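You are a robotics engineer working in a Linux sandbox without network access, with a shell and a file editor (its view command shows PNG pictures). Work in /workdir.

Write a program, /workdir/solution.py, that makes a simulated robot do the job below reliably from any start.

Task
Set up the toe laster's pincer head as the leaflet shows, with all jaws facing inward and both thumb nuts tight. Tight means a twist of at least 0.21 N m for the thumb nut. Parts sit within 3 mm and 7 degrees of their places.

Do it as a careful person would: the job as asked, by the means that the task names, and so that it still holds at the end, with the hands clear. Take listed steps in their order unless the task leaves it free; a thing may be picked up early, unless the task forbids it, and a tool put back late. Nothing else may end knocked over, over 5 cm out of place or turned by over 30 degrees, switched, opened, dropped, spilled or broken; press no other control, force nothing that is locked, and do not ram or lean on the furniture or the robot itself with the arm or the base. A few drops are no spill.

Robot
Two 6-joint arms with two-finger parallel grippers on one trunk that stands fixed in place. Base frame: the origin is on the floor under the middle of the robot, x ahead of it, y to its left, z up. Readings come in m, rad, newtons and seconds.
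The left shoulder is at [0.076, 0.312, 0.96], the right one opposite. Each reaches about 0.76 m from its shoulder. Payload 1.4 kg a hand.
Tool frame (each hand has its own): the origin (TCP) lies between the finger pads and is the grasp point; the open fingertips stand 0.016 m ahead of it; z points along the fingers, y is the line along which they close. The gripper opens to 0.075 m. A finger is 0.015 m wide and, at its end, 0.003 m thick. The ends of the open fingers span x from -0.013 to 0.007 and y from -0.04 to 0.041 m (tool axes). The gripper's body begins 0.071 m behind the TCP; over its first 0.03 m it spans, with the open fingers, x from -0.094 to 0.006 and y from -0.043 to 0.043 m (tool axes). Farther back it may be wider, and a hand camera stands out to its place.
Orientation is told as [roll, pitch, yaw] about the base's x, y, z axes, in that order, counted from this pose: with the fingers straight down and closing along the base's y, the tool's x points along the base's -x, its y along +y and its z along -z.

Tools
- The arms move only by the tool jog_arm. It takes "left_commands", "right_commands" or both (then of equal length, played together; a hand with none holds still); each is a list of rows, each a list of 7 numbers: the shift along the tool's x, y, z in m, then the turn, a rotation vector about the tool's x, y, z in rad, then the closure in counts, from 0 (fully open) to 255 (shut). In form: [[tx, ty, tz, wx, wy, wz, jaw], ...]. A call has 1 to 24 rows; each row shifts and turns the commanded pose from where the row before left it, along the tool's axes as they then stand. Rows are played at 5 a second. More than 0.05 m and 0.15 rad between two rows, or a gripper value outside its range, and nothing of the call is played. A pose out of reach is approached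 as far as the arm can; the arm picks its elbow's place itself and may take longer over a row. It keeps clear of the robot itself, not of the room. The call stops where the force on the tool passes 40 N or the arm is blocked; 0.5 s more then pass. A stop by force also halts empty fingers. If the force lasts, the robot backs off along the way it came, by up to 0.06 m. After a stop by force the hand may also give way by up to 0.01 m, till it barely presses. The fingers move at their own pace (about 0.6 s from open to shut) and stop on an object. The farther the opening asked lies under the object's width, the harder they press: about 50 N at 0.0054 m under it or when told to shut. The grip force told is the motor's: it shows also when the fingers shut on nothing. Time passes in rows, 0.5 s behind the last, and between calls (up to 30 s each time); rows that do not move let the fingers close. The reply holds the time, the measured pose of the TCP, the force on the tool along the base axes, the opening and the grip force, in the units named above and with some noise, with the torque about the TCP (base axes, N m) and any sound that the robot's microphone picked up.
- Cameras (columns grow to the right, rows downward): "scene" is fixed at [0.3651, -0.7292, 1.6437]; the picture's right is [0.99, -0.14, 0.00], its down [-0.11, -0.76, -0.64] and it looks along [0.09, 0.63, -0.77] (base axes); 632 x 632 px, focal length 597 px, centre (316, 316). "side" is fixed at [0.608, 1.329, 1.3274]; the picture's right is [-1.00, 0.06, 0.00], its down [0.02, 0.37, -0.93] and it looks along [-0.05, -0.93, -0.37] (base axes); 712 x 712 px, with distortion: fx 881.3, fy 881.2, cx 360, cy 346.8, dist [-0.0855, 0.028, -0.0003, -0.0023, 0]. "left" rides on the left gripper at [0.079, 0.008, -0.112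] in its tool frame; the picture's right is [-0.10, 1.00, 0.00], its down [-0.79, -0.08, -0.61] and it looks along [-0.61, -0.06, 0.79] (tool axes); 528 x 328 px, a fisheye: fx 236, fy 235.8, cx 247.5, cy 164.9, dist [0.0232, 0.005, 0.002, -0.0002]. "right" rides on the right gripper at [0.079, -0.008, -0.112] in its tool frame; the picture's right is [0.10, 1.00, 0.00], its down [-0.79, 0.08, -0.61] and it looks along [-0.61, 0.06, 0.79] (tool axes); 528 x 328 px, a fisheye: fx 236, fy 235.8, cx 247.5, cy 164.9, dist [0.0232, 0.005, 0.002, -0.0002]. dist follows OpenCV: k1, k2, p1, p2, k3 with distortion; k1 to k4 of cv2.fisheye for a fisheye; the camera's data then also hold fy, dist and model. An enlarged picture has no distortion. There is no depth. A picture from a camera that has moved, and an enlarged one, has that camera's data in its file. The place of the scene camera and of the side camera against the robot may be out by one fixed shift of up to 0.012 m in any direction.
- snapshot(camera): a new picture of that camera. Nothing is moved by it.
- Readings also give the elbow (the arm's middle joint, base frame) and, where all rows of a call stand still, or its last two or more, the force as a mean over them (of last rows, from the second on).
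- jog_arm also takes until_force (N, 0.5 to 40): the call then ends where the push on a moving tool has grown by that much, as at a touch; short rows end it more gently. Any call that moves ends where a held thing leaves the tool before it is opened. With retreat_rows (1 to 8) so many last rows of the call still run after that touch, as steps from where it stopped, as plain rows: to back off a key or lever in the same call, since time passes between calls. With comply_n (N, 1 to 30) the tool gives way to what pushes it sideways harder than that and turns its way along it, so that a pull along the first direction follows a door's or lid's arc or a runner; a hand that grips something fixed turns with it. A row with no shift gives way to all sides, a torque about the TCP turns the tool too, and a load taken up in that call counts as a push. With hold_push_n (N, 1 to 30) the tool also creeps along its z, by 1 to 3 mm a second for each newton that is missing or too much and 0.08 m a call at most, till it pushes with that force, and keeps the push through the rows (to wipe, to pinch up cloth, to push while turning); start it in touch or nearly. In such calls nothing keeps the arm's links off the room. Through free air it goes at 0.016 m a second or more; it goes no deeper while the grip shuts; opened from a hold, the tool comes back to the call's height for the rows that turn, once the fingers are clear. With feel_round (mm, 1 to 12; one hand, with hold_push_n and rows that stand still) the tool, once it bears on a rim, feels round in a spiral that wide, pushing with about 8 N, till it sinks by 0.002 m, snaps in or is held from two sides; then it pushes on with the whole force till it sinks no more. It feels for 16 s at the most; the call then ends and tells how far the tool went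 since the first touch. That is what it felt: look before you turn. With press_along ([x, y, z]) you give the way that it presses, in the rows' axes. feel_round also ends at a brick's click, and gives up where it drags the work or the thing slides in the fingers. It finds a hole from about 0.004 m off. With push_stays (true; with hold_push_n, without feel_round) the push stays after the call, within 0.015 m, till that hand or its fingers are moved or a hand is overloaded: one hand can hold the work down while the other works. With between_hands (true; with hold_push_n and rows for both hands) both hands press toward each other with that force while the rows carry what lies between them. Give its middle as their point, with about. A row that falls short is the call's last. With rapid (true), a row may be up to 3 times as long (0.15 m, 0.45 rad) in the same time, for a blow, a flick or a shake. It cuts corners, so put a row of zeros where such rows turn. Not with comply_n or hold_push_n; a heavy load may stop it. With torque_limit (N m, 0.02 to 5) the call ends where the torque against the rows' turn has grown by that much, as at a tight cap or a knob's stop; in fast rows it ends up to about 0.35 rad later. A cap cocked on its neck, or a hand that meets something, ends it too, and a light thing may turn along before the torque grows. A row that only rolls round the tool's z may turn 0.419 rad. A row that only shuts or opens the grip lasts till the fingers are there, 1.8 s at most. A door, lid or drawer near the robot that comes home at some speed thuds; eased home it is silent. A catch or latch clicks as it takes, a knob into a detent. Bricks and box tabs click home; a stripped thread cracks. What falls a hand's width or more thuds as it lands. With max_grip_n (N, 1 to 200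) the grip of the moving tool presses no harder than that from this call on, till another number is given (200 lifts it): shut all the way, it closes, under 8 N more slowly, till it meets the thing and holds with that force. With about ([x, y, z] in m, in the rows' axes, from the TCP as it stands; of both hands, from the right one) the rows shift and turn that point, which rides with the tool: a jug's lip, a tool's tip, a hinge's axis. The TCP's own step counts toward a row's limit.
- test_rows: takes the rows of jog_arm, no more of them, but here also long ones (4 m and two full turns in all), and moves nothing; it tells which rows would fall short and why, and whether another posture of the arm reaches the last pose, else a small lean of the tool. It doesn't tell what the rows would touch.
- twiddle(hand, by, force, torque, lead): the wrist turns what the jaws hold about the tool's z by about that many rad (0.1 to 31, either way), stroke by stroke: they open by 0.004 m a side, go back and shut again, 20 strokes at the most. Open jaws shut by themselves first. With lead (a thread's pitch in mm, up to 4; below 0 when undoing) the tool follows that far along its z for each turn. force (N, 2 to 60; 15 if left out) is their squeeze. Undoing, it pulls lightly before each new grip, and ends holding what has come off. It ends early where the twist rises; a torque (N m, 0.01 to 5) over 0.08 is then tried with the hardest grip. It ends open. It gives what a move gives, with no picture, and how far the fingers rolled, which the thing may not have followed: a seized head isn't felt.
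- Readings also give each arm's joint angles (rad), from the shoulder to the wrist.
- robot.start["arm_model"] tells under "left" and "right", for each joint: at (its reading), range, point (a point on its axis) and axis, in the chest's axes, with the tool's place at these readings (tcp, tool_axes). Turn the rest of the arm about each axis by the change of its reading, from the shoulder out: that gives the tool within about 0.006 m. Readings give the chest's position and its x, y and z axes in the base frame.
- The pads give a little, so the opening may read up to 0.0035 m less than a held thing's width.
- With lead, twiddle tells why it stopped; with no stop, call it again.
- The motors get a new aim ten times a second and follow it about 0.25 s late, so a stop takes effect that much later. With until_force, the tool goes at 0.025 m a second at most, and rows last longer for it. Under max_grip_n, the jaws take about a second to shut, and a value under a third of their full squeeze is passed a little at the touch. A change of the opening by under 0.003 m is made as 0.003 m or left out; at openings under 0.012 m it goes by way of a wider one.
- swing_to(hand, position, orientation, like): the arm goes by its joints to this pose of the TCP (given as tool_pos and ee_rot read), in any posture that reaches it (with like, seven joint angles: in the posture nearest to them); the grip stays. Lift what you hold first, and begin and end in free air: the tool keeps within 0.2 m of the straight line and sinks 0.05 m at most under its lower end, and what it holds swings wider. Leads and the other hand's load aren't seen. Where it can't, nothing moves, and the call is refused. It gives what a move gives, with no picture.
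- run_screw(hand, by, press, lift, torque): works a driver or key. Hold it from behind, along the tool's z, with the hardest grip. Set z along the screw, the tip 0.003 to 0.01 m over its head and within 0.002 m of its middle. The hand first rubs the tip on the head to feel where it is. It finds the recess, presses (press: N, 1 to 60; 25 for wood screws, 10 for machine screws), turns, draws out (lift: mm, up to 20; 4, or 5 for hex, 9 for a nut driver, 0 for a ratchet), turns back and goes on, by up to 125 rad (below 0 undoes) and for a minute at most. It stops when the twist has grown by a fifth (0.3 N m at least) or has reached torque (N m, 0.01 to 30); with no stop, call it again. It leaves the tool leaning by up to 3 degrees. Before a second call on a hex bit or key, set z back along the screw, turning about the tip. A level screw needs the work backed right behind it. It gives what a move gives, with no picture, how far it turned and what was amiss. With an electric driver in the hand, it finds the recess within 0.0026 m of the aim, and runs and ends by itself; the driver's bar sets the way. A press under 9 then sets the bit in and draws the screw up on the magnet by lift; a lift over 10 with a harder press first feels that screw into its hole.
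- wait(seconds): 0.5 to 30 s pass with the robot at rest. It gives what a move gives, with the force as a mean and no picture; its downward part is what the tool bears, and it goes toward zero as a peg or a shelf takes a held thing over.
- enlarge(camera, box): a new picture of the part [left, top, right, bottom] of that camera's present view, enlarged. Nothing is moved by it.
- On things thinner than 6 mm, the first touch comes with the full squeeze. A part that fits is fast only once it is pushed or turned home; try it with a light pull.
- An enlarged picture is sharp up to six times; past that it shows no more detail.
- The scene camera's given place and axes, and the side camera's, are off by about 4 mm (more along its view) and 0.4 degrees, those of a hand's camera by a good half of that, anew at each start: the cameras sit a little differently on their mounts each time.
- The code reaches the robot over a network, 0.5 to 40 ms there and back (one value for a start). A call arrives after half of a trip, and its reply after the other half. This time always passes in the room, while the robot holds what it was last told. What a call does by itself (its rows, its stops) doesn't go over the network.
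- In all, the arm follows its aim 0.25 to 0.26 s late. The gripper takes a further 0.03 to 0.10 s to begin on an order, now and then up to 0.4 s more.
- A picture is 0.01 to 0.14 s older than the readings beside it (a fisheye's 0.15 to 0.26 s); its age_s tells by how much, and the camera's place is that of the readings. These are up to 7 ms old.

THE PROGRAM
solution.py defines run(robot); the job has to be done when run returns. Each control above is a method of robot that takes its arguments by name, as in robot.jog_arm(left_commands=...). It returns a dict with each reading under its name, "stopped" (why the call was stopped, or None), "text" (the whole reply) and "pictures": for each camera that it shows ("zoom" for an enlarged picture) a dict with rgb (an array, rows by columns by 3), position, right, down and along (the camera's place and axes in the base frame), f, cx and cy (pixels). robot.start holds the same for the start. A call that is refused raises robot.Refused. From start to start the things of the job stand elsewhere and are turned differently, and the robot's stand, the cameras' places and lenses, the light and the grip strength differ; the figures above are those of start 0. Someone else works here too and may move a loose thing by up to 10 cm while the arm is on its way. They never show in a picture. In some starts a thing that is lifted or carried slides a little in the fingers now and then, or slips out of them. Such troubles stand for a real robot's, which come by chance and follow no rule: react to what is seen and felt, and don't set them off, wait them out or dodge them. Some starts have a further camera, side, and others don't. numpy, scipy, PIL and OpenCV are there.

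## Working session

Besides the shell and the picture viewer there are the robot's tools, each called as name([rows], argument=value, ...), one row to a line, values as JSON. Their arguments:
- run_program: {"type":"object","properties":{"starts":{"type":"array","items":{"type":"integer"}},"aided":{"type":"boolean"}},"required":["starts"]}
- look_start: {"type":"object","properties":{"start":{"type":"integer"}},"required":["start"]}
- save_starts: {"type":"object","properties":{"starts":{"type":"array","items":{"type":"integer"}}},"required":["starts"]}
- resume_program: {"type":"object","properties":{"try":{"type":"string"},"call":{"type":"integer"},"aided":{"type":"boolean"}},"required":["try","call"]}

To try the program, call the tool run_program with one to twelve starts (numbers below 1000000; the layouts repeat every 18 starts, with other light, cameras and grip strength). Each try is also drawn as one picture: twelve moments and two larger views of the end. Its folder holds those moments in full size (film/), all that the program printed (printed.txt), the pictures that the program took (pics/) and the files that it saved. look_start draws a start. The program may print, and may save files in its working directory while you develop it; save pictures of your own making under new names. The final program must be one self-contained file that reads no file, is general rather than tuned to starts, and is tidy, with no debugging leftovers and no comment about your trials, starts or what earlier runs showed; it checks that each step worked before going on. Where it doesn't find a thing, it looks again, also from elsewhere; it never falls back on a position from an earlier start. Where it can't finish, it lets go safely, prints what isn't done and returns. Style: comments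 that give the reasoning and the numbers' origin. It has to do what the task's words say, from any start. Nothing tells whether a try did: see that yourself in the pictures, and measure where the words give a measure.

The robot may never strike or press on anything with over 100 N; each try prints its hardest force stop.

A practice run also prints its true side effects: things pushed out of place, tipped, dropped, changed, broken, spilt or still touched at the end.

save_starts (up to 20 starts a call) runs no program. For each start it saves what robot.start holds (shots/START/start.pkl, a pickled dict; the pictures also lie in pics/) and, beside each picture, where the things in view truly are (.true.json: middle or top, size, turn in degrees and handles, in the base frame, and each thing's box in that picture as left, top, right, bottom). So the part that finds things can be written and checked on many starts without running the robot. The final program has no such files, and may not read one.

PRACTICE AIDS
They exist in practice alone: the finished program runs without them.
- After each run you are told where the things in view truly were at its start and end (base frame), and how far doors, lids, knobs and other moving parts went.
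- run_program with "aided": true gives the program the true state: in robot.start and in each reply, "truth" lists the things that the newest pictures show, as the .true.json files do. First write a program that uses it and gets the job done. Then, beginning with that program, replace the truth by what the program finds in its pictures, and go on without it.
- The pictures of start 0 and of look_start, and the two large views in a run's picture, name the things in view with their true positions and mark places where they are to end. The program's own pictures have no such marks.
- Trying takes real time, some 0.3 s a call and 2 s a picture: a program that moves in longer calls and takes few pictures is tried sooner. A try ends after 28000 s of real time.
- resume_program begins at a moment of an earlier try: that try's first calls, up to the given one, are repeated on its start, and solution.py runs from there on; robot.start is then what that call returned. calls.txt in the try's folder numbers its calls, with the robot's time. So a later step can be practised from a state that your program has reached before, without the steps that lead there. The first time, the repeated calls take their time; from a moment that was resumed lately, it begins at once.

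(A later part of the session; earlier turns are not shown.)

```bash
cd /workdir; cat src/h_job.py
```

```text
# ================================================================ the job

class Setback(Exception):
    """A step did not work out; the job looks at how things stand and plans anew."""


GRIP_FORCE = 50         # N, to carry a part
DRAG_FORCE = 2          # N, on the top of a part that weighs less than a third of that
BENCH_FRICTION = 0.5
TIGHT = 0.33            # N m over the idle reading: the 0.21 asked for, and four times the readings' noise
PITCH = 1.25 * MM       # the studs are M8


class Job:
    def __init__(self, robot):
        self.robot, self.world = robot, World(robot)
        self.arms = self.world.arms
        self.gauge = None
        self.freed = Counter()      # for each kind: how often it was tried to free one ahead of its turn
        self.homes = {arm: self.home_for(arm) for arm in self.arms}

    # ---- getting about

    def home_for(self, arm):
        """The posture to wait in: swung outward, to where it hides least of the bench from the scene camera."""
        bench = np.mgrid[0.2:0.75:0.03, -0.6:0.6:0.03, BENCH:1].reshape(3, -1).T
        eye = self.world.cameras[0].pose[:3, 3]
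        return min((tucked(swing) for swing in (-1.15, -1.5, -1.85, -2.2, -0.8)),
                   key=lambda joints: hidden(bench, eye, arm.body(joints)).sum() // 8)

    def relief(self, but=None, wary=False):
        return Relief(self.world.solids(but), UNKNOWN if wary else BENCH)

    @staticmethod
    def travel(arm, joints, relief):
        path = None if joints is None else route(arm, joints, relief)
        if path is None:
            raise Setback(f'no way for the {arm.side} arm')
        if not arm.follow(path, 0.04):
            raise Setback(f'the {arm.side} arm was held up')

    @staticmethod
    def rise(arm, relief):
        """Up to where the fingers have room to open all the way."""
        ways = ways_out(arm, arm.joints, relief, OPEN, must=True)
        if ways and len(ways[0][1]) > 1 and not arm.follow(ways[0][1], 0.03):
            raise Setback(f'the {arm.side} arm was held up')

    def park(self, but=None, wary=False):
        for arm in self.arms:
            if arm is not but and abs(arm.joints - self.homes[arm]).max() > 0.15:
                self.travel(arm, self.homes[arm], self.relief(wary=wary))

    @staticmethod
    def viewpoints(arm, target, near, far, relief):
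        """Postures, clear of everything, in which the hand camera has the target in its middle."""
        n = 800
        R = (Rotation.from_rotvec(RANDOM.normal(0, 0.45, (n, 3)) * [1, 1, 0])
             * Rotation.from_rotvec(np.outer(RANDOM.uniform(-np.pi, np.pi, n), EZ))).as_matrix() @ DOWN
        T = np.tile(np.eye(4), (n, 1, 1))
        T[:, :3, :3] = R
        # Aimed a little above the picture's middle, where the fingers are not in the way.
        ahead = apply(arm.mount, np.outer(RANDOM.uniform(near, far, n), unit(np.array([0, -0.25, 1]))))
        T[:, :3, 3] = target - (R @ ahead[..., None])[..., 0]
        joints = arm.joints_for(T)
        joints = joints[(arm.slack(joints) > 0.15) & (R[:, 2, 2] < -0.4)]
        return joints[free(arm, joints, relief, (30, 30))]

    def go_and_look(self, target, radius, near, far):
        """A hand camera's picture of that place, steeply from above; each call finds another viewpoint."""
        relief, plain = self.relief(wary=True), self.relief()
        for arm in sorted(self.arms, key=lambda arm: norm(target - shoulder(arm.side))):
            joints = self.viewpoints(arm, target, near, far, relief)
            eyes = (arm.tool_at(joints) @ arm.mount)[:, :3, 3]
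            costs = 2 * plain.hides(target, eyes) - unit(eyes - target)[:, 2] + RANDOM.uniform(0, 0.3, len(eyes))
            if len(joints):
                self.park(but=arm, wary=True)
                self.travel(arm, joints[costs.argmin()], relief)
                return arm.look(target, radius)
        return None

    # ---- taking stock

    def cameras_in_turn(self):
        """For the head and the leaflet, which are large: the fixed cameras, first as things are and then
        with the arms out of their way, and at last the hand cameras, turned to the bench's middle."""
        yield from self.world.cameras
        self.park(wary=True)
        yield from self.world.cameras
        for arm in self.arms:
            self.park(but=arm, wary=True)
            self.travel(arm, tucked(0.5), self.relief(wary=True))
            yield arm

    def find_fixtures(self):
        world, best = self.world, Fit(np.eye(4))
        for camera in self.cameras_in_turn():
            best = max(best, world.find_head(camera), key=lambda fit: fit.match)
            if best.match > 0.65:
                break
        if best.match < 0.4:
            raise Setback('the pincer head is nowhere to be seen')
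        world.head = Thing(HEAD, frame(rot_z(heading(best.pose)), (*best.pose[:2, 3], BENCH)))
        # Till it is seen, the leaflet is taken to stand as near as it could: against the head's back.
        world.leaflet = Thing(LEAFLET, world.head.pose @ level(140, 0, 0))
        world.things = [world.head, world.leaflet]
        for camera in self.cameras_in_turn():
            if world.sight_leaflet(camera):
                break

    def gauge_arm(self, arm):
        """Looks at the head from postures as unlike each other as can be; tells how many bore fruit."""
        world, relief = self.world, self.relief(wary=True)
        self.park(but=arm, wary=True)
        choice = self.viewpoints(arm, world.head.middle, 0.22, 0.4, relief)
        tour = [choice[norm(choice - choice.mean(0)).argmin()]] if len(choice) else []
        while 0 < len(tour) < 9:
            tour.append(choice[norm(choice[:, None] - np.array(tour)).min(1).argmax()])
        seen = 0
        while tour:
            joints = tour.pop(norm(np.array(tour) - arm.joints).argmin() if seen else 0)
            try:
                self.travel(arm, joints, relief)
            except Setback:
                continue
            view = arm.look(world.head.middle, 0.19)
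            # The readings may be 6 degrees out: some 50 mm at this distance.
            fit = view and world.sight_head(view, *((60, 8) if seen == 0 else (30, 4) if seen < 3 else (12, 1.5)))
            if fit and fit.match > 0.4:
                seen += 1
                self.gauge.add(arm, view, fit)
                world.head.pose = self.gauge.head
                view.pose = arm.tool @ arm.camera_on_tool()
                world.learn_bench_colour(view)
        return seen

    def survey(self):
        world = self.world
        self.find_fixtures()
        self.gauge = Gauge(self.arms, world.head.pose)
        for arm in self.arms:
            seen = self.gauge_arm(arm)
            if seen < 6 and seen + self.gauge_arm(arm) < 4:
                raise Setback(f'the {arm.side} arm could not be gauged')
        self.park(wary=True)
        for camera in world.cameras:
            world.anchor(camera)
        any(world.sight_leaflet(camera) for camera in world.cameras)
        self.search()
        world.stake_out()

    def search(self):
        """Looks for all that is missing: with the scene camera, and then close up from place to place."""
        world = self.world
        from_afar = int(bool(world.leads))
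        for look in range(15):
            if not world.missing():
                break
            try:
                # Where a thing was lost is looked at first: only a hand camera can tell how it has fallen.
                if look == from_afar:
                    self.park(wary=True)
                    view = world.cameras[0].whole()
                else:
                    view = self.go_and_look(world.likeliest_place(), 0.2, 0.22, 0.32)
            except Setback:
                continue
            if view:
                world.scan(view)
        world.leads = []

    def recheck(self):
        """Forgets the loose things that are plainly no longer where they were."""
        world = self.world
        self.park(wary=True)
        for thing in [t for t in world.things if t.kind not in (HEAD, LEAFLET) and not t.seat]:
            fit = world.sight(world.cameras[0], thing)
            if fit.score < SURE and world.in_plain_view(world.cameras[0], thing):
                world.forget(thing)

    # ---- choosing

    def outlook(self, thing, cleared):
        """The relief when the thing's turn has come; cleared: without the parts that will have left the bench."""
        world = self.world
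        earlier = world.seats[:[seat.kind for seat in world.seats].index(thing.kind)]
        gone = [seat.kind for seat in earlier if cleared]
        return Relief([(seat.kind.solid, world.head.pose @ seat.pose) for seat in earlier if not seat.thing]
                      + [(t.kind.solid, t.pose) for t in world.things if t is not thing and (t.seat or t.kind not in gone)])

    def ways(self, things, seat):
        """The first move of the best way to bring one of the things to the seat, or None. A thing of
        another kind is only taken to where it can wait for its own."""
        world, later = self.world, None
        if things[0].kind is not seat.kind:
            later, T = self.outlook(things[0], False), inv(world.head.pose) @ things[0].pose
            seat = max((seat for seat in world.seats if seat.kind is things[0].kind),
                       key=lambda seat: seat.pose[2, 2] * T[2, 2] - norm((seat.pose - T)[:3, 3]))
        goal, reliefs = seat.goal(world.head.pose), {thing: self.relief(thing) for thing in things}
        moves = [] if later else [plan(self.arms, thing, goal, reliefs[thing]) for thing in things]
        # A stop can't win against a direct move that costs less than the stop and two fair grips.
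        if min([move.cost for move in moves if move], default=np.inf) > STOP_COST + 1.5:
            moves += [plan(self.arms, thing, goal, relief, stops_for(thing, later or relief, world.ground, goal), later)
                      for thing, relief in reliefs.items()]
        return min(filter(None, moves), key=lambda move: move.cost, default=None)

    def foresee(self, seat):
        """A move that frees a part which the filled head would shut in, or which is hard to get at anyway."""
        for thing in self.world.things:
            if thing.kind.grips and not thing.seat and self.freed[thing.kind] < 8:
                relief = self.relief(thing)
                now, then = (pick_cost(self.arms, thing.kind, thing.pose, r) for r in (relief, self.outlook(thing, True)))
                if then > AWKWARD:
                    self.freed[thing.kind] += thing.kind is not seat.kind
                    move = plan_push(self.arms, thing, relief, self.relief(), min(now, 9)) if now > AWKWARD else None
                    move = move or (self.ways([thing], seat) if now < then - 1 else None)
                    if move:
                        return move
        return None

    def choose(self, seat):
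        goal = self.world.head.pose @ seat.pose
        things = [t for t in self.world.things if t.kind is seat.kind and not t.seat]
        # A plate that lies the wrong way up for this side is the other side's.
        things = [t for t in things if seat.kind is not PLATE or t.pose[2, 2] * goal[2, 2] > 0] or things
        if not things:
            raise Setback(f'no {seat.kind.name} is to be seen')
        move = (self.foresee(seat) or self.ways(things, seat)
                or plan_push(self.arms, things[0], self.relief(things[0]), self.relief(), 9))
        if move is None:
            self.world.forget(things[0])    # a closer look may show that it lies otherwise
            raise Setback(f'no grip takes the {seat.kind.name} to its place')
        return move

    # ---- pushing

    def push(self, move):
        arm, thing, world = move.arm, move.thing, self.world
        relief, start, way = self.relief(), move.start, unit(move.stroke)
        self.park(but=arm)
        self.rise(arm, relief)
        arm.open_to(move.opening, max_grip_n=10)
        self.travel(arm, arm.solve(backed(start, APPROACH), 0), relief)
        fit = world.sight(arm, thing)
        if fit.score > FOUND:
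            start = shifted(start, gap(fit.pose, thing.pose, thing.kind.solid.middle)[:3])
        if arm.line(shifted(start, 2 * MM * EZ)):
            arm.settle(start, TIP, within=1.2, care=(1, 1, 1), tries=6)
            if move.drags:
                arm.sink(shifted(start, -10 * MM * EZ), TIP)
                start, press, away = arm.tool, DRAG_FORCE, EZ
            else:
                start, press, away = shifted(start, PUSH_GAP * way), 0, -way
                arm.line(start)
            # Unbraced, the soft wrist would give way and ride up over the thing.
            arm.thrust = BENCH_FRICTION * (thing.kind.weight + press) * way - press * EZ
            arm.line(shifted(start, move.stroke), pace=0.006)
            arm.bear(np.zeros(3))
            arm.line(shifted(arm.tool, 0.01 * away))
        arm.line(backed(arm.tool, APPROACH))
        # Where it has really got to has to be seen anew.
        thing.pose = move.end
        world.forget(thing)
        self.search()

    # ---- picking

    def line_up(self, move):
        """Brings the hand in line with the thing as its own camera has it; gives the tool's pose for the grip."""
        arm, thing, kind = move.arm, move.thing, move.thing.kind
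        for _ in range(3):
            fit = self.world.sight(arm, thing, all_turns=True)
            if fit.score < SURE:
                self.world.forget(thing)
                raise Setback(f'the {kind.name} is not where it was')
            moved, unplanned = (gap(fit.pose, T, kind.solid.middle) for T in (thing.pose, move.start))
            thing.pose, tool = fit.pose, fit.pose @ move.grip
            if norm(unplanned[:3]) > 12 * MM or norm(unplanned[3:]) > 12 * DEG:
                raise Setback(f'the {kind.name} lies otherwise than was thought')
            # The fingers pass 5.5 mm either side of it; a step nearly as large is checked by another look.
            if norm(moved[:3]) < 4 * MM:
                break
            arm.line(backed(tool, APPROACH))
        if norm(moved[:3]) > 2 * MM or norm(moved[3:]) > 2 * DEG:
            arm.line(backed(tool, APPROACH - 0.008), rest=0)
        return tool

    def pick(self, move):
        arm, thing = move.arm, move.thing
        kind, relief = thing.kind, self.relief()
        thing.pose = move.start
        self.park(but=arm)
        self.rise(arm, relief)
        arm.open_to(move.width + TO_PICK)
        self.travel(arm, arm.solve(backed(thing.pose @ move.grip, APPROACH), 0), relief)
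        tool = self.line_up(move)
        there = arm.line(shifted(tool, 2 * MM * EZ))
        if there:
            arm.settle(tool, (0, 0, 0.01), within=1.2, care=(1, 1, 1), tries=8)
            there = norm(gap(tool, arm.tool)[:3]) < 5 * MM
        if there:
            arm.open_to(0, max_grip_n=GRIP_FORCE)
        # The pads give, so that the opening reads some 1.5 mm less than the part.
< truncated lines 306-340 >
...view, kind, slides, 1.5, thing, prior, keep=1))
                if swing >= 12 and any(fit.match > 0.7 and fit.points > 100 for fit in fits):
                    break
        # Between fits that are about as good, the one that needs less to have happened is the likelier.
        fit = max(fits, key=lambda fit: fit.score * fit.points ** 0.3 * (1.15 if fit is fits[0] else 1)
                  * np.exp(-norm(gap(fit.pose, T)[3:]) / (150 * DEG)))
        if fit.score > 0.15:
            arm.grip = inv(tool) @ fit.pose
        return fit.score > 0.15

    # ---- placing

    @staticmethod
    def let_go(arm, pose, spare):
        thing, tool = arm.load, arm.tool
        arm.bear(np.zeros(3))
        arm.open_to(arm.held_width + spare)
        thing.pose = pose
        if not arm.line(backed(tool, APPROACH)):
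            arm.line(shifted(tool, LIFT * EZ))

    def put_down(self, move):
        arm = move.arm
        self.travel(arm, arm.solve(shifted(move.end, LIFT * EZ) @ inv(arm.grip), 0), self.relief())
        self.sight_load(arm)
        tool = move.end @ inv(arm.grip)
        if not arm.line(shifted(tool, 4 * MM * EZ)):
            raise Setback(f'the {move.thing.kind.name} could not be put down')
        arm.settle(shifted(tool, 3 * MM * EZ), arm.grip[:3, 3], within=1.5, tries=3)
        arm.line(shifted(arm.tool, (tool[2, 3] - arm.tool[2, 3] - 1 * MM) * EZ))
        self.let_go(arm, shifted(move.end, (arm.tool @ arm.grip - move.end)[:3, 3] * [1, 1, 0]), TO_PICK)
        if not move.thing.kind.is_flat(move.end, 3):        # it was left to fall: how it lies has to be seen
            self.world.forget(move.thing)
            self.search()

    def shed(self, arm):
        """Gets a part out of the hand that is too askew to be stood anywhere."""
        thing, relief = arm.load, self.relief()
        tool = plan_shed(arm, relief, self.world.ground)
        if tool is None:
            raise Setback(f'there is no room to put the {thing.kind.name} down')
        self.travel(arm, arm.solve(shifted(tool, LIFT * EZ), 0), relief)
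        arm.line(tool)
        self.let_go(arm, arm.tool @ arm.grip, TO_PICK)
        self.world.forget(thing)

    def head_nearby(self, arm):
        """The head's pose as this hand has it here, which takes out what the gauge left over."""
        view = arm.look(apply(arm.tool, (0.01, 0, 0.05)), 0.13)
        fit = self.world.sight_head(view, 1.5, 0.3)
        return fit.pose if fit.match > 0.3 else self.world.head.pose

    def insert(self, move, seat):
        """Brings the part over its seat by eye and lowers it. Where it stands on the rim instead of going
        in, feels round for the way; failing that, lifts it and tries again, farther and farther aside."""
        arm, world = move.arm, self.world
        place, head = inv(world.head.pose) @ shifted(move.end, -seat.stands * EZ), world.head.pose

        def tool_for(height, aside=np.zeros(6)):
            return nudged(shifted(head @ place, height * EZ), aside) @ inv(arm.grip)

        def miss():
            return gap(arm.tool @ arm.grip, head @ place)

        def hover(height, aside, within):
            nonlocal head
            if not self.sight_load(arm):
                raise Setback(f'the {seat.kind.name} has swung out of sight')
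            head = self.head_nearby(arm)
            goal = tool_for(seat.depth + height, aside)
            joints = arm.solve(goal, -0.01)
            if joints is None or (aside.any() and not self.relief().clear(arm_points(arm, joints[None], arm.width), (0, -1.5))):
                raise Setback(f'the {seat.kind.name} has slid too far in the fingers')
            if norm(gap(goal, arm.tool)[:3]) > 5 * MM and not arm.line(goal):
                raise Setback(f'the {seat.kind.name} did not get over its place')
            arm.settle(goal, arm.grip[:3, 3], within)

        def goes_in(aside):
            nonlocal head
            # Feeling twice lets a plate find first its stud and then its pin.
            for felt in range(3):
                if felt:
                    self.stir(arm, tool_for(miss()[2] - 2.5 * MM, aside), shift=4 * MM, twist=3 * DEG)
                arm.sink(tool_for(seat.entered - 3 * MM, aside), arm.grip[:3, 3])
                self.sight_load(arm)
                head = self.head_nearby(arm)
                aslant, height = norm(miss()[3:]) > 8 * DEG, miss()[2]
                if aslant or not seat.entered < height < seat.depth + 3 * MM:
                    return not aslant and height < seat.entered and norm(miss()[:2]) < 3 * MM
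            return False

        # As high as is in reach, so that it strikes nothing if it slides down in the fingers on the way.
        aloft = [arm.solve(tool_for(seat.depth + height * MM), 0) for height in (30, 20, 12)]
        self.travel(arm, next((joints for joints in aloft if joints is not None), None), self.relief())
        for trial in range(7):
            # A sunflower's pattern covers the ground evenly; the chamfers forgive about 1.5 mm.
            aside = 1.2 * MM * np.sqrt(trial) * np.r_[np.cos(2.4 * trial), np.sin(2.4 * trial), np.zeros(4)]
            hover(4 * MM, aside, within=1.2)
            hover(2 * MM, aside, within=0.7)
            if goes_in(aside):
                break
            arm.line(shifted(arm.tool, (seat.depth + 6 * MM - miss()[2]) * EZ))
        else:
            raise Setback(f'the {seat.kind.name} does not go into its place')
        if seat.kind is NUT:
            self.start_thread(arm, head @ place)
        else:
            arm.line(shifted(arm.tool, -(miss()[2] + 0.5 * MM) * EZ), pace=0.008)
        # The other parts drop the last bit by themselves. A plate's weight hangs to one side, and a tilt of
        # about 2 degrees jams it on its pegs; rocked, it slides on each time that it passes level.
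        for _ in range(3 * (seat.kind is PLATE)):
            self.sight_load(arm)
            if miss()[2] < 1.5 * MM:
                break
            self.stir(arm, tool_for(-3 * MM), tilt=3 * DEG)
        self.let_go(arm, move.end, TO_LET_GO)
        self.inspect(move.thing, seat, arm)

    @staticmethod
    def stir(arm, tool, shift=0.0, tilt=0.0, twist=0.0):
        """Takes the load's foot round that pose in a spiral, out to this shift, tilt and twist, and back."""
        turn = np.linspace(0, 6 * np.pi, 40)
        spiral = np.sin(turn / 6)[:, None] * np.c_[np.cos(turn), np.sin(turn)]
        path = arm.joints_for(np.array([nudged(tool, np.r_[shift * way, 0, tilt * way, twist * way[0]], (tool @ arm.grip)[:3, 3])
                                        for way in spiral]))
        arm.follow(path[arm.slack(path) > -0.01], 0.003 if shift else 0.008)

    def inspect(self, thing, seat, arm=None):
        """Is the part in its seat? Where the first look leaves a doubt, looks again from elsewhere."""
        world, kind = self.world, thing.kind
        radius, place, fit = max(kind.solid.radius + 0.02, 0.09), world.head.pose @ seat.pose, Fit(thing.pose)
        for look in range(3):
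            view = arm.look(thing.middle, radius) if arm and not look else self.go_and_look(thing.middle, radius, 0.16, 0.26)
            if view is None:
                continue
            head = world.sight_head(view, 1.5, 0.3)
            if head.match > 0.3:
                view.pose = world.head.pose @ inv(head.pose) @ view.pose
            # Once on its peg or in its socket, it can only be too high or, a pincer, face the wrong way.
            screens = world.screens(view, thing)
            fit = max((world.judge(view, kind, refine(view, kind.solid, shifted(place @ level(0, 0, 0, turn), height * MM * EZ),
                                                      leeway([0.3, 0.3, 4], 1), screens), screens)
                       for turn in (0, 180)[:1 + (kind in PINCERS)] for height in (0, 3, 6, 10, 14)), key=lambda fit: fit.match)
            thing.pose = fit.pose if fit.match > 0.5 else thing.pose
            if fit.match > 0.5 and fit.points > 40 and seat.holds(inv(world.head.pose) @ fit.pose):
                thing.seat, seat.thing = seat, thing
                return
        thing.seat = seat.thing = None
        seat.tight = False
        if fit.match < 0.5:
            world.forget(thing)
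        raise Setback(f'the {kind.name} does not sit in its place')

    # ---- the thumb nuts

    def start_thread(self, arm, nut):
        """Up to half a turn in the grip that brought the nut, so that it is on the thread when let go."""
        path = arm.joints_for(np.array([nudged(arm.tool, np.array([0, 0, -MM, 0, 0, -a * DEG]), nut[:3, 3])
                                        for a in range(0, 181, 10)]))
        path = path[:np.argmin(np.r_[arm.slack(path) > 0.1, False])]
        points = [arm_points(arm, arm.joints_for(backed(arm.tool_at(path), by)), arm.width + TO_LET_GO)
                  for by in (-MM, APPROACH)]
        fine = np.isfinite(points[1]).all((1, 2)) & self.relief().clear(np.nan_to_num(np.concatenate(points, 1)), Relief.TIGHT)
        path = path[:np.argmin(np.r_[fine, False])]
        if len(path) > 1:
            arm.follow(path, 0.02, torque_limit=0.2)

    def tighten(self, seat):
        """Runs the nut down stroke by stroke in a light grip, which slips before the thread could strip."""
        world, thing, width = self.world, seat.thing, NUT.grips.widths[0]
        arm, stroke = plan_stroke(self.arms, world.head.pose @ seat.pose, self.relief(thing))
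        if arm is None:
            raise Setback('no hand can turn the thumb nut')
        height = max((inv(world.head.pose @ seat.pose) @ thing.pose)[2, 3], 0)
        self.park(but=arm)
        self.rise(arm, self.relief())
        arm.open_to(width + TO_PICK)
        tool = shifted(world.head.pose @ seat.pose, height * EZ) @ stroke[0]
        self.travel(arm, arm.solve(backed(tool, APPROACH), 0), self.relief())
        nut = self.head_nearby(arm) @ seat.pose
        sweep = (len(stroke) - 1) / len(NUT.alike)
        if not arm.line(shifted(nut, height * EZ) @ stroke[0]):
            raise Setback('the fingers did not get to the thumb nut')
        # A turn and a half more than the height calls for leaves room for strokes that fall short.
        for _ in range(int((height / PITCH + 1.5) / sweep) + 4):
            path = arm.joints_for(shifted(nut, height * EZ) @ stroke)
            arm.settle(arm.tool_at(path[0]), (0, 0, 0.008), within=1.2, tries=3)
            arm.open_to(0, max_grip_n=30)
            if abs(arm.width + 1.5 * MM - width) > 4 * MM:      # the nut is not between the fingers
                arm.open_to(width + TO_PICK)
                break
            ran_free = arm.follow(path, 0.031, rest=0, torque_limit=0.15)
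            height = max(height - PITCH * sweep * ran_free, 0)
            self.turn_back(arm, path)
            if (not ran_free or height == 0) and self.prove_tight(arm, nut @ stroke[0], nut[:3, 3], height):
                seat.tight = True
                break
        arm.line(backed(arm.tool, APPROACH))
        self.inspect(thing, seat, arm)
        if not seat.tight:
            raise Setback('the thumb nut has not come tight')

    @staticmethod
    def turn_back(arm, path):
        arm.open_to(NUT.grips.widths[0] + TO_PICK)
        if not arm.follow(path[norm(path - arm.joints).argmin()::-1], 0.031, rest=0):
            raise Setback(f'the {arm.side} arm was held up')

    def prove_tight(self, arm, tool, axis, height):
        """Turns on by 2 degrees at a time, and reads the twist against that of the same turn with open
        fingers, which is the joints' friction. Lets go at once where it is enough."""
        path = arm.joints_for(np.array([nudged(tool, np.array([0, 0, height, 0, 0, -a * DEG]), axis) for a in range(0, 45, 2)]))

        def twist(k):
            arm.play([arm.aim + path[k] - path[k - 1]], rest=0)
            return (arm.reply[arm.side + '_torque'] + np.cross(arm.tool[:3, 3] - axis, arm.reply[arm.side + '_force']))[2]
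        idle = np.mean([twist(k) for k in range(1, 5)][1:])
        arm.open_to(0, max_grip_n=45)
        for k in range(5, len(path)):
            if twist(k) - idle > TIGHT:
                arm.open_to(NUT.grips.widths[0] + TO_PICK)
                return True
        self.turn_back(arm, path)
        return False

    # ---- the whole

    def advance(self, seat):
        """One move toward having the seat done."""
        if seat.thing:
            return self.tighten(seat)
        arm = next((arm for arm in self.arms if arm.load), None)
        if arm is None:
            move = self.choose(seat)
            arm = move.arm
            if isinstance(move, Push):
                arm.trying = move.start
                return self.push(move)
            arm.trying = move.start @ move.grip
            self.pick(move)
        move = self.ways([arm.load], seat) if self.sight_load(arm) else None
        if move is None:
            self.shed(arm)
            raise Setback(f'the {seat.kind.name} was held in a way that leads nowhere')
        arm.trying = move.end @ move.grip
        if move.last:
            self.insert(move, seat)
        else:
            self.put_down(move)

    def recover(self):
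        world = self.world
        for arm in self.arms:
            if arm.trying is not None:
                arm.failures.append(arm.trying)
            arm.trying = None
            if arm.load:
                arm.rest()
                arm.load.pose = arm.tool @ arm.grip
                if not arm.still_holds():
                    world.forget(arm.load)
                    arm.load = None
        if not any(arm.load for arm in self.arms):
            self.recheck()
            self.search()

    def attempt(self, step, *arguments):
        """Tells whether the step went through."""
        try:
            step(*arguments)
            return True
        except (Setback, self.robot.Refused) as setback:
            print(f'Setback: {setback}.')
            return False

    def fill(self, seat):
        setbacks = 0
        for _ in range(40):
            if not self.attempt(self.advance, seat):
                setbacks += 1
                self.attempt(self.recover)
            for arm in self.arms:
                arm.trying = None
            if seat.done or setbacks == 15:
                break
        return seat.done

    def run(self):
        # The leaflet's order is binding, so the work ends at the first step that can't be done.
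        if self.attempt(self.survey) or self.attempt(self.survey):
            all(self.fill(seat) for seat in self.world.seats)
        for arm in self.arms:
            if arm.load:
                self.attempt(self.shed, arm)
        self.attempt(self.park)
        undone = [seat.kind.name for seat in self.world.seats if not seat.done]
        print('Not done: ' + ', '.join(undone) + '.' if undone else 'The head is set up and both thumb nuts are tight.')


def run(robot):
    Job(robot).run()
```

```bash
cd /workdir; sed -n 302,345p src/h_job.py; echo =======; cat src/f_plan.py
```

```text
            there = norm(gap(tool, arm.tool)[:3]) < 5 * MM
        if there:
            arm.open_to(0, max_grip_n=GRIP_FORCE)
        # The pads give, so that the opening reads some 1.5 mm less than the part.
        if not there or abs(arm.width + 1.5 * MM - move.width) > 4 * MM:
            arm.open_to(max(arm.width, move.width) + TO_PICK)
            arm.line(backed(arm.tool, APPROACH))
            raise Setback(f'the fingers missed the {kind.name}')
        # Shutting squares the part up between the pads.
        grip, pinch = inv(arm.tool) @ thing.pose, apply(move.grip, (0, 0, 0.008))
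        square = Rotation.from_matrix(swing_onto(grip[:3, :3] @ move.grip[:3, 1], EY)).as_rotvec()
        arm.grip = nudged(grip, np.r_[0, -apply(grip, pinch)[1], 0, square], apply(grip, pinch))
        arm.load, arm.held_width = thing, move.width
        if not arm.line(shifted(arm.tool, LIFT * EZ)):
            raise Setback(f'the {kind.name} did not come up')
        if apply(thing.pose, kind.solid.corners)[:, 0].min() < TRUNK.corners[:, 0].max() + 10 * MM:
            arm.line(shifted(arm.tool, 10 * MM * EX))       # or it would scrape up along the trunk

    def sight_load(self, arm):
        """How the load sits in the fingers; False if that can't be made out. Between the pads it can only
        slide and swing."""
        if not arm.still_holds():
            raise Setback(f'the {arm.load.kind.name} has slipped out')
        thing, tool, world = arm.load, arm.tool, self.world
        kind, T = thing.kind, tool @ arm.grip
        middle = apply(T, kind.solid.middle)
        view = arm.look(middle, kind.solid.radius + 0.015)
        screens = view and world.screens(view, thing)
        # Where the head hides most of what the fingers leave to be seen, a fit would do more harm than good.
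        if not view or view.share_shown(kind.solid, T, screens, arm.hand(tool)) < 0.6:
            return True
        prior = leeway([2.5, 0.7, 2.5], [1, 4, 1], tool[:3, :3], tool[:3, 3] - middle)
        fits = [world.judge(view, kind, refine(view, kind.solid, T, prior, screens, 3), screens)]
        # A pose that shows few edges, as a plate seen edge-on, fits nearly anything.
        if fits[0].score < 0.6 or fits[0].points < 100:
            for swing in sorted(range(-72, 73, 6), key=abs):
                slides = [tool @ nudged(arm.grip, np.array([x * MM, 0, z * MM, 0, swing * DEG, 0]), 0.008 * EZ)
                          for x in range(-15, 16, 5) for z in range(-10, 31, 5)]
                fits.append(world.spot(view, kind, slides, 1.5, thing, prior, keep=1))
                if swing >= 12 and any(fit.match > 0.7 and fit.points > 100 for fit in fits):
                    break
        # Between fits that are about as good, the one that needs less to have happened is the likelier.
        fit = max(fits, key=lambda fit: fit.score * fit.points ** 0.3 * (1.15 if fit is fits[0] else 1)
                  * np.exp(-norm(gap(fit.pose, T)[3:]) / (150 * DEG)))
=======


# ================================================================ planning

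class Relief:
    """The heights of all that stands on the bench, on a 2 mm grid. What is clear of it is also free
    to rise straight up."""

    CELL, ORIGIN, SHAPE = 2 * MM, np.array([-0.2, -1.0]), (700, 1000)
    # Margins beside and above things, in mm: four for work among the parts, and one for travel.
    BARE, TIGHT, FAIR, AMPLE, TRAVEL = (0, 1.4), (2, 1.4), (4, 1.4), (8, 1.4), (16, 14)

    def __init__(self, solids, floor=BENCH):
        self.heights = np.full(self.SHAPE, floor, np.float32)
        for solid, T in [(TRUNK, np.eye(4))] + solids:
            P = apply(T, solid.skin(1.5 if solid.radius < 0.22 else 2.5))
            np.maximum.at(self.heights.ravel(), self.cells(P), P[:, 2].astype(np.float32))
        self.swollen = {}

    def cells(self, P):
        i = ((P[..., 0] - self.ORIGIN[0]) / self.CELL).astype(np.int32).clip(0, self.SHAPE[0] - 1)
        j = ((P[..., 1] - self.ORIGIN[1]) / self.CELL).astype(np.int32).clip(0, self.SHAPE[1] - 1)
        return i * self.SHAPE[1] + j

    def over(self, P):
        """How high the points are over what lies below them."""
        return P[..., 2] - self.heights.ravel()[self.cells(P)]

    def clear(self, P, margin):
        """Are all the points (along the last axis but one) that far from everything?"""
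        if margin not in self.swollen:
            disc = cv2.getStructuringElement(cv2.MORPH_ELLIPSE, (margin[0] + 1,) * 2)
            self.swollen[margin] = cv2.dilate(self.heights, disc).ravel() + margin[1] * MM
        return (P[..., 2] > self.swollen[margin][self.cells(P)]).all(-1)

    def meets(self, eye, ray):
        """Where a thing on that line of sight would have its middle."""
        line = eye + np.arange(0, 3, 0.002)[:, None] * ray
        return line[np.argmax(self.over(line) < 0.012)]

    def hides(self, point, eyes):
        """For a stack of eyes: is the line of sight to the point cut off?"""
        line = np.linspace(0.08, 0.7, 20)[:, None] * (eyes - point)[:, None] + point
        return (self.over(line) < 0).any(-1)


def swollen_skin(solid, step, by):
    return np.vstack([P + by * MM * np.sign(P - P.mean(0)) for P in (p.skin(step * MM) for p in solid.prisms)])


# The arm as points: dense at the fingertips, sparse and with some mm to spare farther up.
FINGER_POINTS = np.vstack([p.skin(step * MM) for p, step in zip(FINGERS[1].prisms, (4, 5, 8, 11, 14, 20))])
HAND_POINTS = np.vstack([swollen_skin(PALM, 16, 3), swollen_skin(HAND_CAMERA, 10, 3)])
WRIST_POINTS, FOREARM_POINTS = swollen_skin(WRIST, 25, 6), swollen_skin(FOREARM, 45, 6)


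def arm_points(arm, joints, opening, load=None):
    """For a stack of postures: points all over the arm and on its load (points in the tool frame)."""
    frames = arm.links(joints)
    T = frames[5] @ FLANGE
    aside = np.reshape(opening, (-1, 1, 1)) / 2 * T[:, None, :3, 1]
    parts = [apply(T, FINGER_POINTS) + aside, apply(T, FINGER_POINTS * [1, -1, 1]) - aside, apply(T, HAND_POINTS),
             apply(frames[4], WRIST_POINTS), apply(frames[2], FOREARM_POINTS)]
    return np.concatenate(parts + ([] if load is None else [apply(T, load)]), 1)


def backed(T, by):
    """The tool pose drawn back along its fingers."""
    return shifted(T, -by * T[..., :3, 2])


APPROACH = 0.045        # the fingers come in along their length from this far off
LIFT = 0.03             # a part rises by this much before it goes sideways: sockets are 18 mm deep
TO_PICK, TO_LET_GO = 0.011, 0.006    # how much wider than the part the fingers stand
STOP_COST = 3.0         # a stop on the bench is worth as much as a grip that is poor in every way
AWKWARD = 3.8           # a pick that costs more than this has the fingers brush something


def grip_costs(arm, kind, grips, pose, relief, spare, among=None, every=1):
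    """What each grip (columns) costs on a thing at that pose or at every so many of those alike (rows),
    with the fingers `spare` wider than it; inf where it can't be done."""
    tools = (pose @ kind.alike[::every])[:, None] @ grips.poses
    costs = np.full(tools.shape[:2], np.inf)
    possible = tools[..., 2, 2] < -0.25
    k = np.nonzero(possible if among is None else possible & among)
    ways = [tools[k], backed(tools[k], APPROACH / 3), backed(tools[k], APPROACH), shifted(tools[k], LIFT * EZ)]
    joints = arm.joints_for(np.array(ways))
    slack = arm.slack(joints).min(0, initial=9)
    tilt = np.arccos(-ways[0][:, 2, 2].clip(-1, 1))
    cost = grips.dislikes[k[1]] + 0.6 * (tilt / (45 * DEG)) ** 2
    # Near its stops the arm has no room for corrections, and with a straight elbow it is least exact.
    cost += 1.2 * np.maximum(ramp(slack, 0.35, 0.05), ramp(joints[0, :, 2], 1.1, 0.47)) ** 2
    # The hand camera has to see the thing, from both ends of the approach; close by, even a peg fills its view.
    eyes = apply(np.array([ways[0], ways[2]]), arm.mount[None, :3, 3])
    cost += 1.5 * sum(relief.hides(apply(pose, kind.solid.middle), eye[:, 0]) for eye in eyes).clip(0, 1)
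    cost += 1.5 * ~relief.clear(eyes[0], (24, 12))
    for failed in arm.failures:
        cost += 1.5 * (norm(ways[0][:, :3, 3] - failed[:3, 3]) < 0.04) * ramp((ways[0] * failed)[:, :3, :3].sum((1, 2)), 2.6, 3)
    opening = np.minimum(grips.widths[k[1]] + spare, OPEN)
    for some in np.array_split(np.flatnonzero(slack > 0.06), len(slack) // 300 + 1):
        P = np.concatenate([arm_points(arm, q[some], opening[some]) for q in joints[:3]], 1)
        # A grip that the hand has already is not given up for a graze.
        kept = some[grips.in_hand[k[1][some]] & relief.clear(P, (0, -1.5))]
        costs[k[0][kept], k[1][kept]] = cost[kept] + 4
        for margin, extra in ((Relief.BARE, 3), (Relief.TIGHT, 1.2), (Relief.FAIR, 0.4), (Relief.AMPLE, 0)):
            ok = relief.clear(P, margin)
            some, P = some[ok], P[ok]
            costs[k[0][some], k[1][some]] = cost[some] + extra
    return costs


def pick_cost(arms, kind, pose, relief):
    return min(grip_costs(arm, kind, kind.grips, pose, relief, TO_PICK).min() for arm in arms)


class Move:
    """One pick and place: the thing, taken as lying at `start`, goes to `end` in that grip."""

    def __init__(self, cost, arm, thing, grip, width, start, end, last):
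        self.cost, self.arm, self.thing, self.grip, self.width = cost, arm, thing, grip, width
        self.start, self.end, self.last = start, end, last


def plan(arms, thing, goal, relief, stops=(), later=None):
    """The first move of the cheapest way to the goal, by up to four of the stops; None if there is none.
    A thing that is in a hand starts out in the grip that it has. later: if the thing's turn has not yet
    come, the relief as it will then be; it has to wait at a stop."""
    kind, grips = thing.kind, thing.kind.grips
    holding = [arm for arm in arms if arm.load is thing]
    if holding:
        grips = grips.and_also(inv(holding[0].grip), holding[0].held_width)
    count = len(grips.poses)

    def both_arms(pose, spare, among=None, every=1):
        """Each grip's cost, and a function that gives for a grip the pose, of those alike, in which it costs that."""
        among = [None] * len(arms) if among is None else among.reshape(len(arms), count)
        costs = np.hstack([grip_costs(arm, kind, grips, pose, relief, spare, some, every) for arm, some in zip(arms, among)])
        return costs.min(0), lambda g: pose @ kind.alike[every * costs[:, g].argmin()]

    if holding:
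        first, start = np.full(len(arms) * count, np.inf), lambda g: thing.pose
        first[(arms.index(holding[0]) + 1) * count - 1] = 0
    else:
        first, start = both_arms(thing.pose, TO_PICK)
    relief = later or relief
    last, end = both_arms(goal, TO_LET_GO, np.tile(grips.dislikes < SHAKY, len(arms)))
    last = 1.5 * last       # the seat is where precision counts
    options = [(first + last + (np.inf if later else 0), end, True)]
    if len(stops) and np.isfinite(first).any() and np.isfinite(last).any():
        for among in (np.isfinite(first) | np.isfinite(last), None):
            # On the open bench, every fourth of a nut's turns, 20 degrees apart, is choice enough.
            at, poses = zip(*[both_arms(stop, TO_PICK, among, 4) for stop in stops])
            at = np.array(at)
            onward = (at + last).min(1)
            for _ in range(3):
                onward = np.minimum(onward, STOP_COST + (at + (at + onward[:, None]).min(0)).min(1))
            options += [(first + at[n] + STOP_COST + onward[n], poses[n], False) for n in range(len(stops))]
            if min(option[0].min() for option in options) < np.inf:
                break
    costs, pose, is_last = min(options, key=lambda option: option[0].min())
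    g = costs.argmin()
    if costs[g] < np.inf:
        arm, grip, width = arms[g // count], grips.poses[g % count], grips.widths[g % count]
        return Move(costs[g], arm, thing, grip, width, start(g), pose(g), is_last)
    return None


def plan_stroke(arms, nut, relief):
    """The arm, and the tool's poses in the nut's frame, for the longest easy clockwise stroke."""
    best = (-np.inf, None, None)
    steps = len(NUT.alike)
    for arm in arms:
        costs = grip_costs(arm, NUT, NUT.grips, nut, relief, TO_PICK)
        for length in range(steps // 8, steps * 165 // 360 + 2):     # up to 165 degrees fit in one call
            runs = (np.arange(steps)[:, None] - np.arange(length)) % steps
            worth = 1.5 * np.log(length - 1) - costs[runs].max(1)
            k, g = np.unravel_index(worth.argmax(), worth.shape)
            if worth[k, g] > best[0]:
                best = (worth[k, g], arm, NUT.alike[runs[k]] @ NUT.grips.poses[g])
    return best[1:]


def free_spots(relief, ground, need, goal):
    """A few places within the convex hull `ground` with `need` of free bench all round."""
    grid = np.mgrid[0.2:0.7:0.02, -0.45:0.45:0.02].reshape(2, -1).T
    inland = -(grid @ ground.equations[:, :2].T + ground.equations[:, 2]).max(1)
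    taken = relief.heights > BENCH + 2 * MM
    room = cv2.distanceTransform((~taken).astype(np.uint8), cv2.DIST_L2, 3).ravel()[relief.cells(grid)] * relief.CELL
    # Best are spots that both arms reach with ease, and then those on the way to the goal.
    reach = np.array([norm(grid - shoulder(side)[:2]) for side in MIRROR])
    cramped = 0.15 * ramp(room, need + 0.06, need + 0.015) + 9 * (room < need + 0.015) + 0.1 * ramp(grid[:, 0], 0.29, 0.2)
    # The bench may end right outside the hull, and what topples there goes over its edge.
    cramped += 0.1 * ramp(inland, 0.06, 0.01) + 9 * (inland < 0.01)
    spots = []
    for far in [reach.max(0)] * 3 + [abs(r - 0.36) + 0.3 * norm(grid - goal[:2, 3]) for r in reach]:
        cost = far + cramped + sum(9 * (norm(grid - spot) < 0.06) for spot in spots)
        if cost.min() < 9:
            spots.append(grid[cost.argmin()])
    return spots


def stops_for(thing, relief, ground, goal):
    """Poses on free bench in which the thing could be put down for a new grip."""
    kind, upright = thing.kind, thing.pose[2, 2] * goal[2, 2]
    solid, lying = kind.solid, upright < 0.9
    rests = kind.rests if lying else [max(kind.rests, key=lambda T: T[2, :3] @ goal[2, :3])]
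    # Near the bench the hand can swing by barely a right angle, all of which it takes to stand a flat
    # thing on its side. One that is upside down may therefore be left to fall the last bit.
    rests = rests + (kind.leaning(goal[2, :3]) if upright < -0.5 else [])
    spots = free_spots(relief, ground, solid.radius if lying else norm((solid.corners - solid.middle)[:, :2]).max(), goal)
    return [shifted(T, np.r_[spot - apply(T, solid.middle)[:2], BENCH])
            for spot in spots for T in kind.turned(rests, 45 if len(rests) > 4 else 20)]


# The tool's attitudes, up to 55 degrees from straight down and some 20 degrees apart.
ATTITUDES = np.array([frame(rot(tilt * DEG * rot_z(2 * np.pi * k / n) @ EX) @ rot_z(roll * DEG) @ DOWN)
                      for tilt, n in ((0, 1), (20, 8), (35, 12), (45, 16), (55, 16))
                      for k in range(n) for roll in range(0, 360, 30)])
PUSH_STEP, PUSH_GAP = 0.025, 0.012      # pushes are planned in such steps, and begin this far from the thing
SHUT_TIPS = apply(ATTITUDES, np.vstack([FINGER_POINTS, FINGER_POINTS * [1, -1, 1]])[np.tile(FINGER_POINTS[:, 2] > -0.04, 2)])


def slant(T):
    return 0.3 * (np.arccos(-T[:, 2, 2]) / (45 * DEG)) ** 2


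def at_side(contact, way, tall):
    """The tool poses from which the shut fingers can push that way at a thing's foot, and their costs."""
    lowest = SHUT_TIPS[..., 2].min(1, keepdims=True)
    middles = apply(ATTITUDES, [TIP])[:, 0] * [1, 1, 0]
    # Fingers that lean over the thing meet its upper edge; past 45 degrees they would only press it down.
    ahead = [np.where(SHUT_TIPS[..., 2] - lowest < height, SHUT_TIPS @ way, -9).max(1)
             for height in (4 * MM, min(tall - 3 * MM, 0.02))]
    lean = (ahead[1] - ahead[0]) / min(tall, 0.023)
    T = shifted(ATTITUDES, contact - middles - np.outer(ahead[1] - middles @ way + PUSH_GAP, way) - lowest * EZ)[lean < 0.8]
    costs = (slant(ATTITUDES) + 2 * ramp(lean, 0.2, 0.8))[lean < 0.8]
    # Just over the bench or, where the thing is tall enough, just over the head's base plate.
    heights = [height for height in (3 * MM, 15 * MM) if height < tall - 4 * MM]
    return np.vstack([shifted(T, h * EZ) for h in heights]), np.concatenate([costs + 40 * h for h in heights])


def on_top(contact):
    """Tool poses in which the corner of one fingertip is 3 mm over that point, their costs, and the
    openings. They are drawn at random, since it may be a narrow gap that the hand has to reach through."""
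    T = np.tile(np.eye(4), (20000, 1, 1))
    T[:, :3, :3] = Rotation.from_quat(RANDOM.normal(size=(len(T), 4))).as_matrix()
    T = T[T[:, 2, 2] < -0.5]
    openings, sides = RANDOM.choice(np.linspace(0, OPEN, 6), len(T)), RANDOM.choice([1, -1], len(T))
    corners = TIP + np.outer(sides * (openings / 2 + 1.5 * MM), EY) - np.outer((T[:, 2, 0] / 0.2).clip(-1, 1) * 6.5 * MM, EX)
    return shifted(T, contact + 3 * MM * EZ - apply(T, corners[:, None])[:, 0]), slant(T), openings


def slides(thing, relief):
    """For all ways to push the thing or to drag it: the direction, the poses that it passes step by step,
    whether it is a drag, and the tool poses to begin from with their costs and the fingers' openings."""
    skin = apply(thing.pose, thing.kind.solid.skin(3))
    centre, floor, tall = skin.mean(0), skin[:, 2].min(), np.ptp(skin[:, 2])
    low, spread = skin[skin[:, 2] < floor + 0.02] - centre, np.mean(norm((skin - centre)[:, :2]) ** 2)
    touching = (relief.over(skin) < -2 * MM).sum()

    def course(lever, way):
        """Sliding on the bench, it turns as a free body of its shape would."""
        T, poses = np.eye(4), []
        for k in range(40):
            r, v = T[:3, :3] @ lever, way * PUSH_STEP / 5
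            v = (spread * v + r * (r @ v)) / (spread + r @ r)
            T = nudged(T, np.r_[v, np.cross(r, v) / spread], apply(T, centre))
            if abs(heading(T)) > 50 * DEG or (relief.over(apply(T, skin)) < -2 * MM).sum() > touching + 2:
                break
            poses += [T @ thing.pose] * (k % 5 == 4)
        return poses

    for way in [rot_z(a * DEG) @ EX for a in range(0, 360, 15)]:
        # A plate is too heavy to follow a fingertip on its top, and the rest would topple; so would a
        # nut, which stands on its collar, if the fingertip were not behind its middle.
        poses = course(np.zeros(3), way) if thing.kind in (NUT, PAD) and abs(thing.pose[2, 2]) > 0.99 else []
        if poses:
            yield way, poses, True, *on_top(np.r_[centre[:2], floor + tall] - 7 * MM * way)
        side = np.cross(EZ, way)
        for offset in np.arange(-3, 4) * 0.024:
            first = [(low @ way)[abs(low @ side - offset - d) < 3 * MM].min(initial=9) for d in (-5 * MM, 0, 5 * MM)]
            lever = first[1] * way + offset * side
            # On a face that is over 30 degrees askew the fingertip would slip off.
            poses = course(lever, way) if max(first) < 1 and abs(first[2] - first[0]) < 6 * MM else []
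            if poses:
                yield way, poses, False, *at_side(np.r_[(centre + lever)[:2], floor], way, tall), 0


class Push:
    """The fingers set out from the tool pose `start` to take the thing by `stroke` to `end`: they drag it
    by its top, or push at its side."""

    def __init__(self, cost, arm, thing, drags, opening, start, stroke, end):
        self.cost, self.arm, self.thing, self.drags, self.opening = cost, arm, thing, drags, opening
        self.start, self.stroke, self.end = start, stroke, end


def plan_push(arms, thing, relief, with_it, limit):
    """The first stretch of the push that makes the thing easiest to pick, if that costs under the limit."""
    best = None
    for way, poses, drags, T, dislikes, openings in slides(thing, relief):
        whole = (min(len(poses), 2) * PUSH_STEP + PUSH_GAP * (not drags)) * way
        openings, options = np.broadcast_to(openings, len(T)), []
        for arm in arms:
            joints = arm.joints_for(np.array([T, shifted(T, whole), backed(T, APPROACH), shifted(T, whole / 2)]))
            slack = arm.slack(joints).min(0)
            costs = 1 + dislikes + ramp(slack, 0.35, 0.05) ** 2
            for failed in arm.failures:
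                costs += 1.5 * (norm(T[:, :3, 3] - failed[:3, 3]) < 0.03) * ramp((T * failed)[:, :3, :3].sum((1, 2)), 2.4, 3)
            k = np.flatnonzero(slack > 0.06)
            k = k[costs[k].argsort()[:400]]
            for margin, extra in ((Relief.TIGHT, 1), (Relief.FAIR, 0.3), (Relief.AMPLE, 0)):
                for q, among in zip(joints, (with_it, relief) * 2):
                    k = k[among.clear(arm_points(arm, q[k], openings[k]), margin)]
                k = k[:60]
                options += [(costs[n] + extra, arm, openings[n], T[n]) for n in k[:1]]
        if options:
            cost, arm, opening, start = min(options, key=lambda option: option[0])
            before = np.inf
            for n, pose in enumerate(poses):
                if cost + 0.15 * n > (best.cost if best else limit):
                    break
                # It may not go quite as far as reckoned.
                after = pick_cost(arms, thing.kind, pose, relief)
                total, before = cost + 0.15 * n + min(max(before, after), after + 1), after
                if total < (best.cost if best else limit):
                    best = Push(total, arm, thing, drags, opening, start, min(n + 1, 2) * PUSH_STEP * way, poses[min(n, 1)])
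    return best


def plan_shed(arm, relief, ground):
    """The tool pose that has the load lowest over a free spot of the bench, however it is held; or None."""
    load = apply(arm.grip, arm.load.kind.solid.skin(7))
    fingers = (FINGER_POINTS + arm.width / 2 * EY) * [[[1, 1, 1]], [[1, -1, 1]]]
    lowest = apply(ATTITUDES, np.vstack([load, *fingers]))[..., 2].min(1)
    middles = apply(ATTITUDES, [load.mean(0)])[:, 0]
    for spot in free_spots(relief, ground, arm.load.kind.solid.radius, arm.tool):
        T = shifted(ATTITUDES, np.c_[spot - middles[:, :2], BENCH + 2 * MM - lowest])
        joints = arm.joints_for(np.array([T, backed(T, APPROACH), shifted(T, LIFT * EZ)]))
        k = np.flatnonzero(arm.slack(joints).min(0) > 0.1)
        k = k[relief.clear(arm_points(arm, joints[0, k], arm.width + TO_PICK), Relief.FAIR)]
        if len(k):
            return T[k[(middles[:, 2] - lowest)[k].argmin()]]
    return None


def free(arm, joints, relief, margin, opening=None):
    """For a stack of postures: are the arm and its load that far from everything?"""
    load = None if arm.load is None else apply(arm.grip, arm.load.kind.solid.skin(7))
    return relief.clear(arm_points(arm, joints, arm.width if opening is None else opening, load), margin)


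def ways_out(arm, joints, relief, opening=None, must=False):
    """(cost, postures) of the ways from that posture up out of the clutter. must: the arm is there already,
    so that even a way that grazes something is better than none."""
    T, ways = arm.tool_at(joints), []
    inward = unit((shoulder(arm.side) - T[:3, 3]) * [1, 1, 0])
    steps = np.arange(0, 0.24, 0.012)
    # Straight up is safe by the relief's nature. At full stretch the arm has to draw in or tip up instead.
    paths = [arm.joints_for(np.array([shifted(T, h * d) for h in steps]))
             for d in (EZ, unit(EZ + 0.5 * inward), unit(EZ + 1.5 * inward), -T[:3, 2])]
    paths.append(joints - np.outer(steps / 0.5, np.eye(6)[1]))
    for n, path in enumerate(paths):
        path[0] = joints
        path = path[:np.argmin(np.r_[True, arm.slack(path[1:]) > min(0.02, arm.slack(joints) - 0.01), False])]
        near, grazes = ((n > 0) * np.r_[0, np.cumsum(~free(arm, path, relief, margin)[1:])]
                        for margin in (Relief.FAIR, Relief.BARE))
        clear = np.flatnonzero(free(arm, path, relief, Relief.TRAVEL, opening) & (must | (grazes == 0)))
        ways += [(steps[k] + 0.03 * (n > 0) + 0.1 * near[k] + grazes[k], path[:k + 1]) for k in clear[::2]]
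    return sorted(ways, key=lambda way: way[0])


# The posture the arms start in, but for the swing about the shoulder: high and drawn in.
TUCKED = np.array([0, 0.09, 1.645, 1.4, np.pi / 2, 0])


def tucked(swing):
    return np.r_[swing, TUCKED[1:]]


def route(arm, goal, relief):
    """Postures that lead to the goal: up out of the clutter, across with room to spare, and down."""
    ups, downs = ways_out(arm, arm.joints, relief, must=True), ways_out(arm, goal, relief)
    pairs = sorted(((a[0] + b[0], a[1], b[1]) for a in ups for b in downs), key=lambda pair: pair[0])
    for drawn_in in (False, True):
        for _, up, down in pairs[:30] + pairs[30::len(pairs) // 60 + 1]:
            corners = [up[-1], down[-1]]
            if drawn_in:
                corners[1:1] = [np.r_[q[0], TUCKED[1:4], q[4:]] for q in corners]
            across = np.vstack([np.linspace(a, b, int(abs(b - a).max() / 0.03) + 2) for a, b in zip(corners, corners[1:])])
            if all(free(arm, some, relief, Relief.TRAVEL).all() for some in (across[::8], across)):
                return np.vstack([up, across, down[::-1]])
    return None
```

```bash
cd /workdir; ls runs/056_start334 runs/056_start333; wc -l runs/056_start334/calls.txt runs/056_start333/calls.txt; ls runs/056_start334/pics | wc -l; ls runs/056_start333/pics | wc -l
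```

```text
runs/056_start333:
calls.txt
film
film.png
pics
printed.txt
solution.py

runs/056_start334:
calls.txt
film
film.png
pics
printed.txt
solution.py
 1028 runs/056_start334/calls.txt
 1087 runs/056_start333/calls.txt
 2115 total
510
996
```

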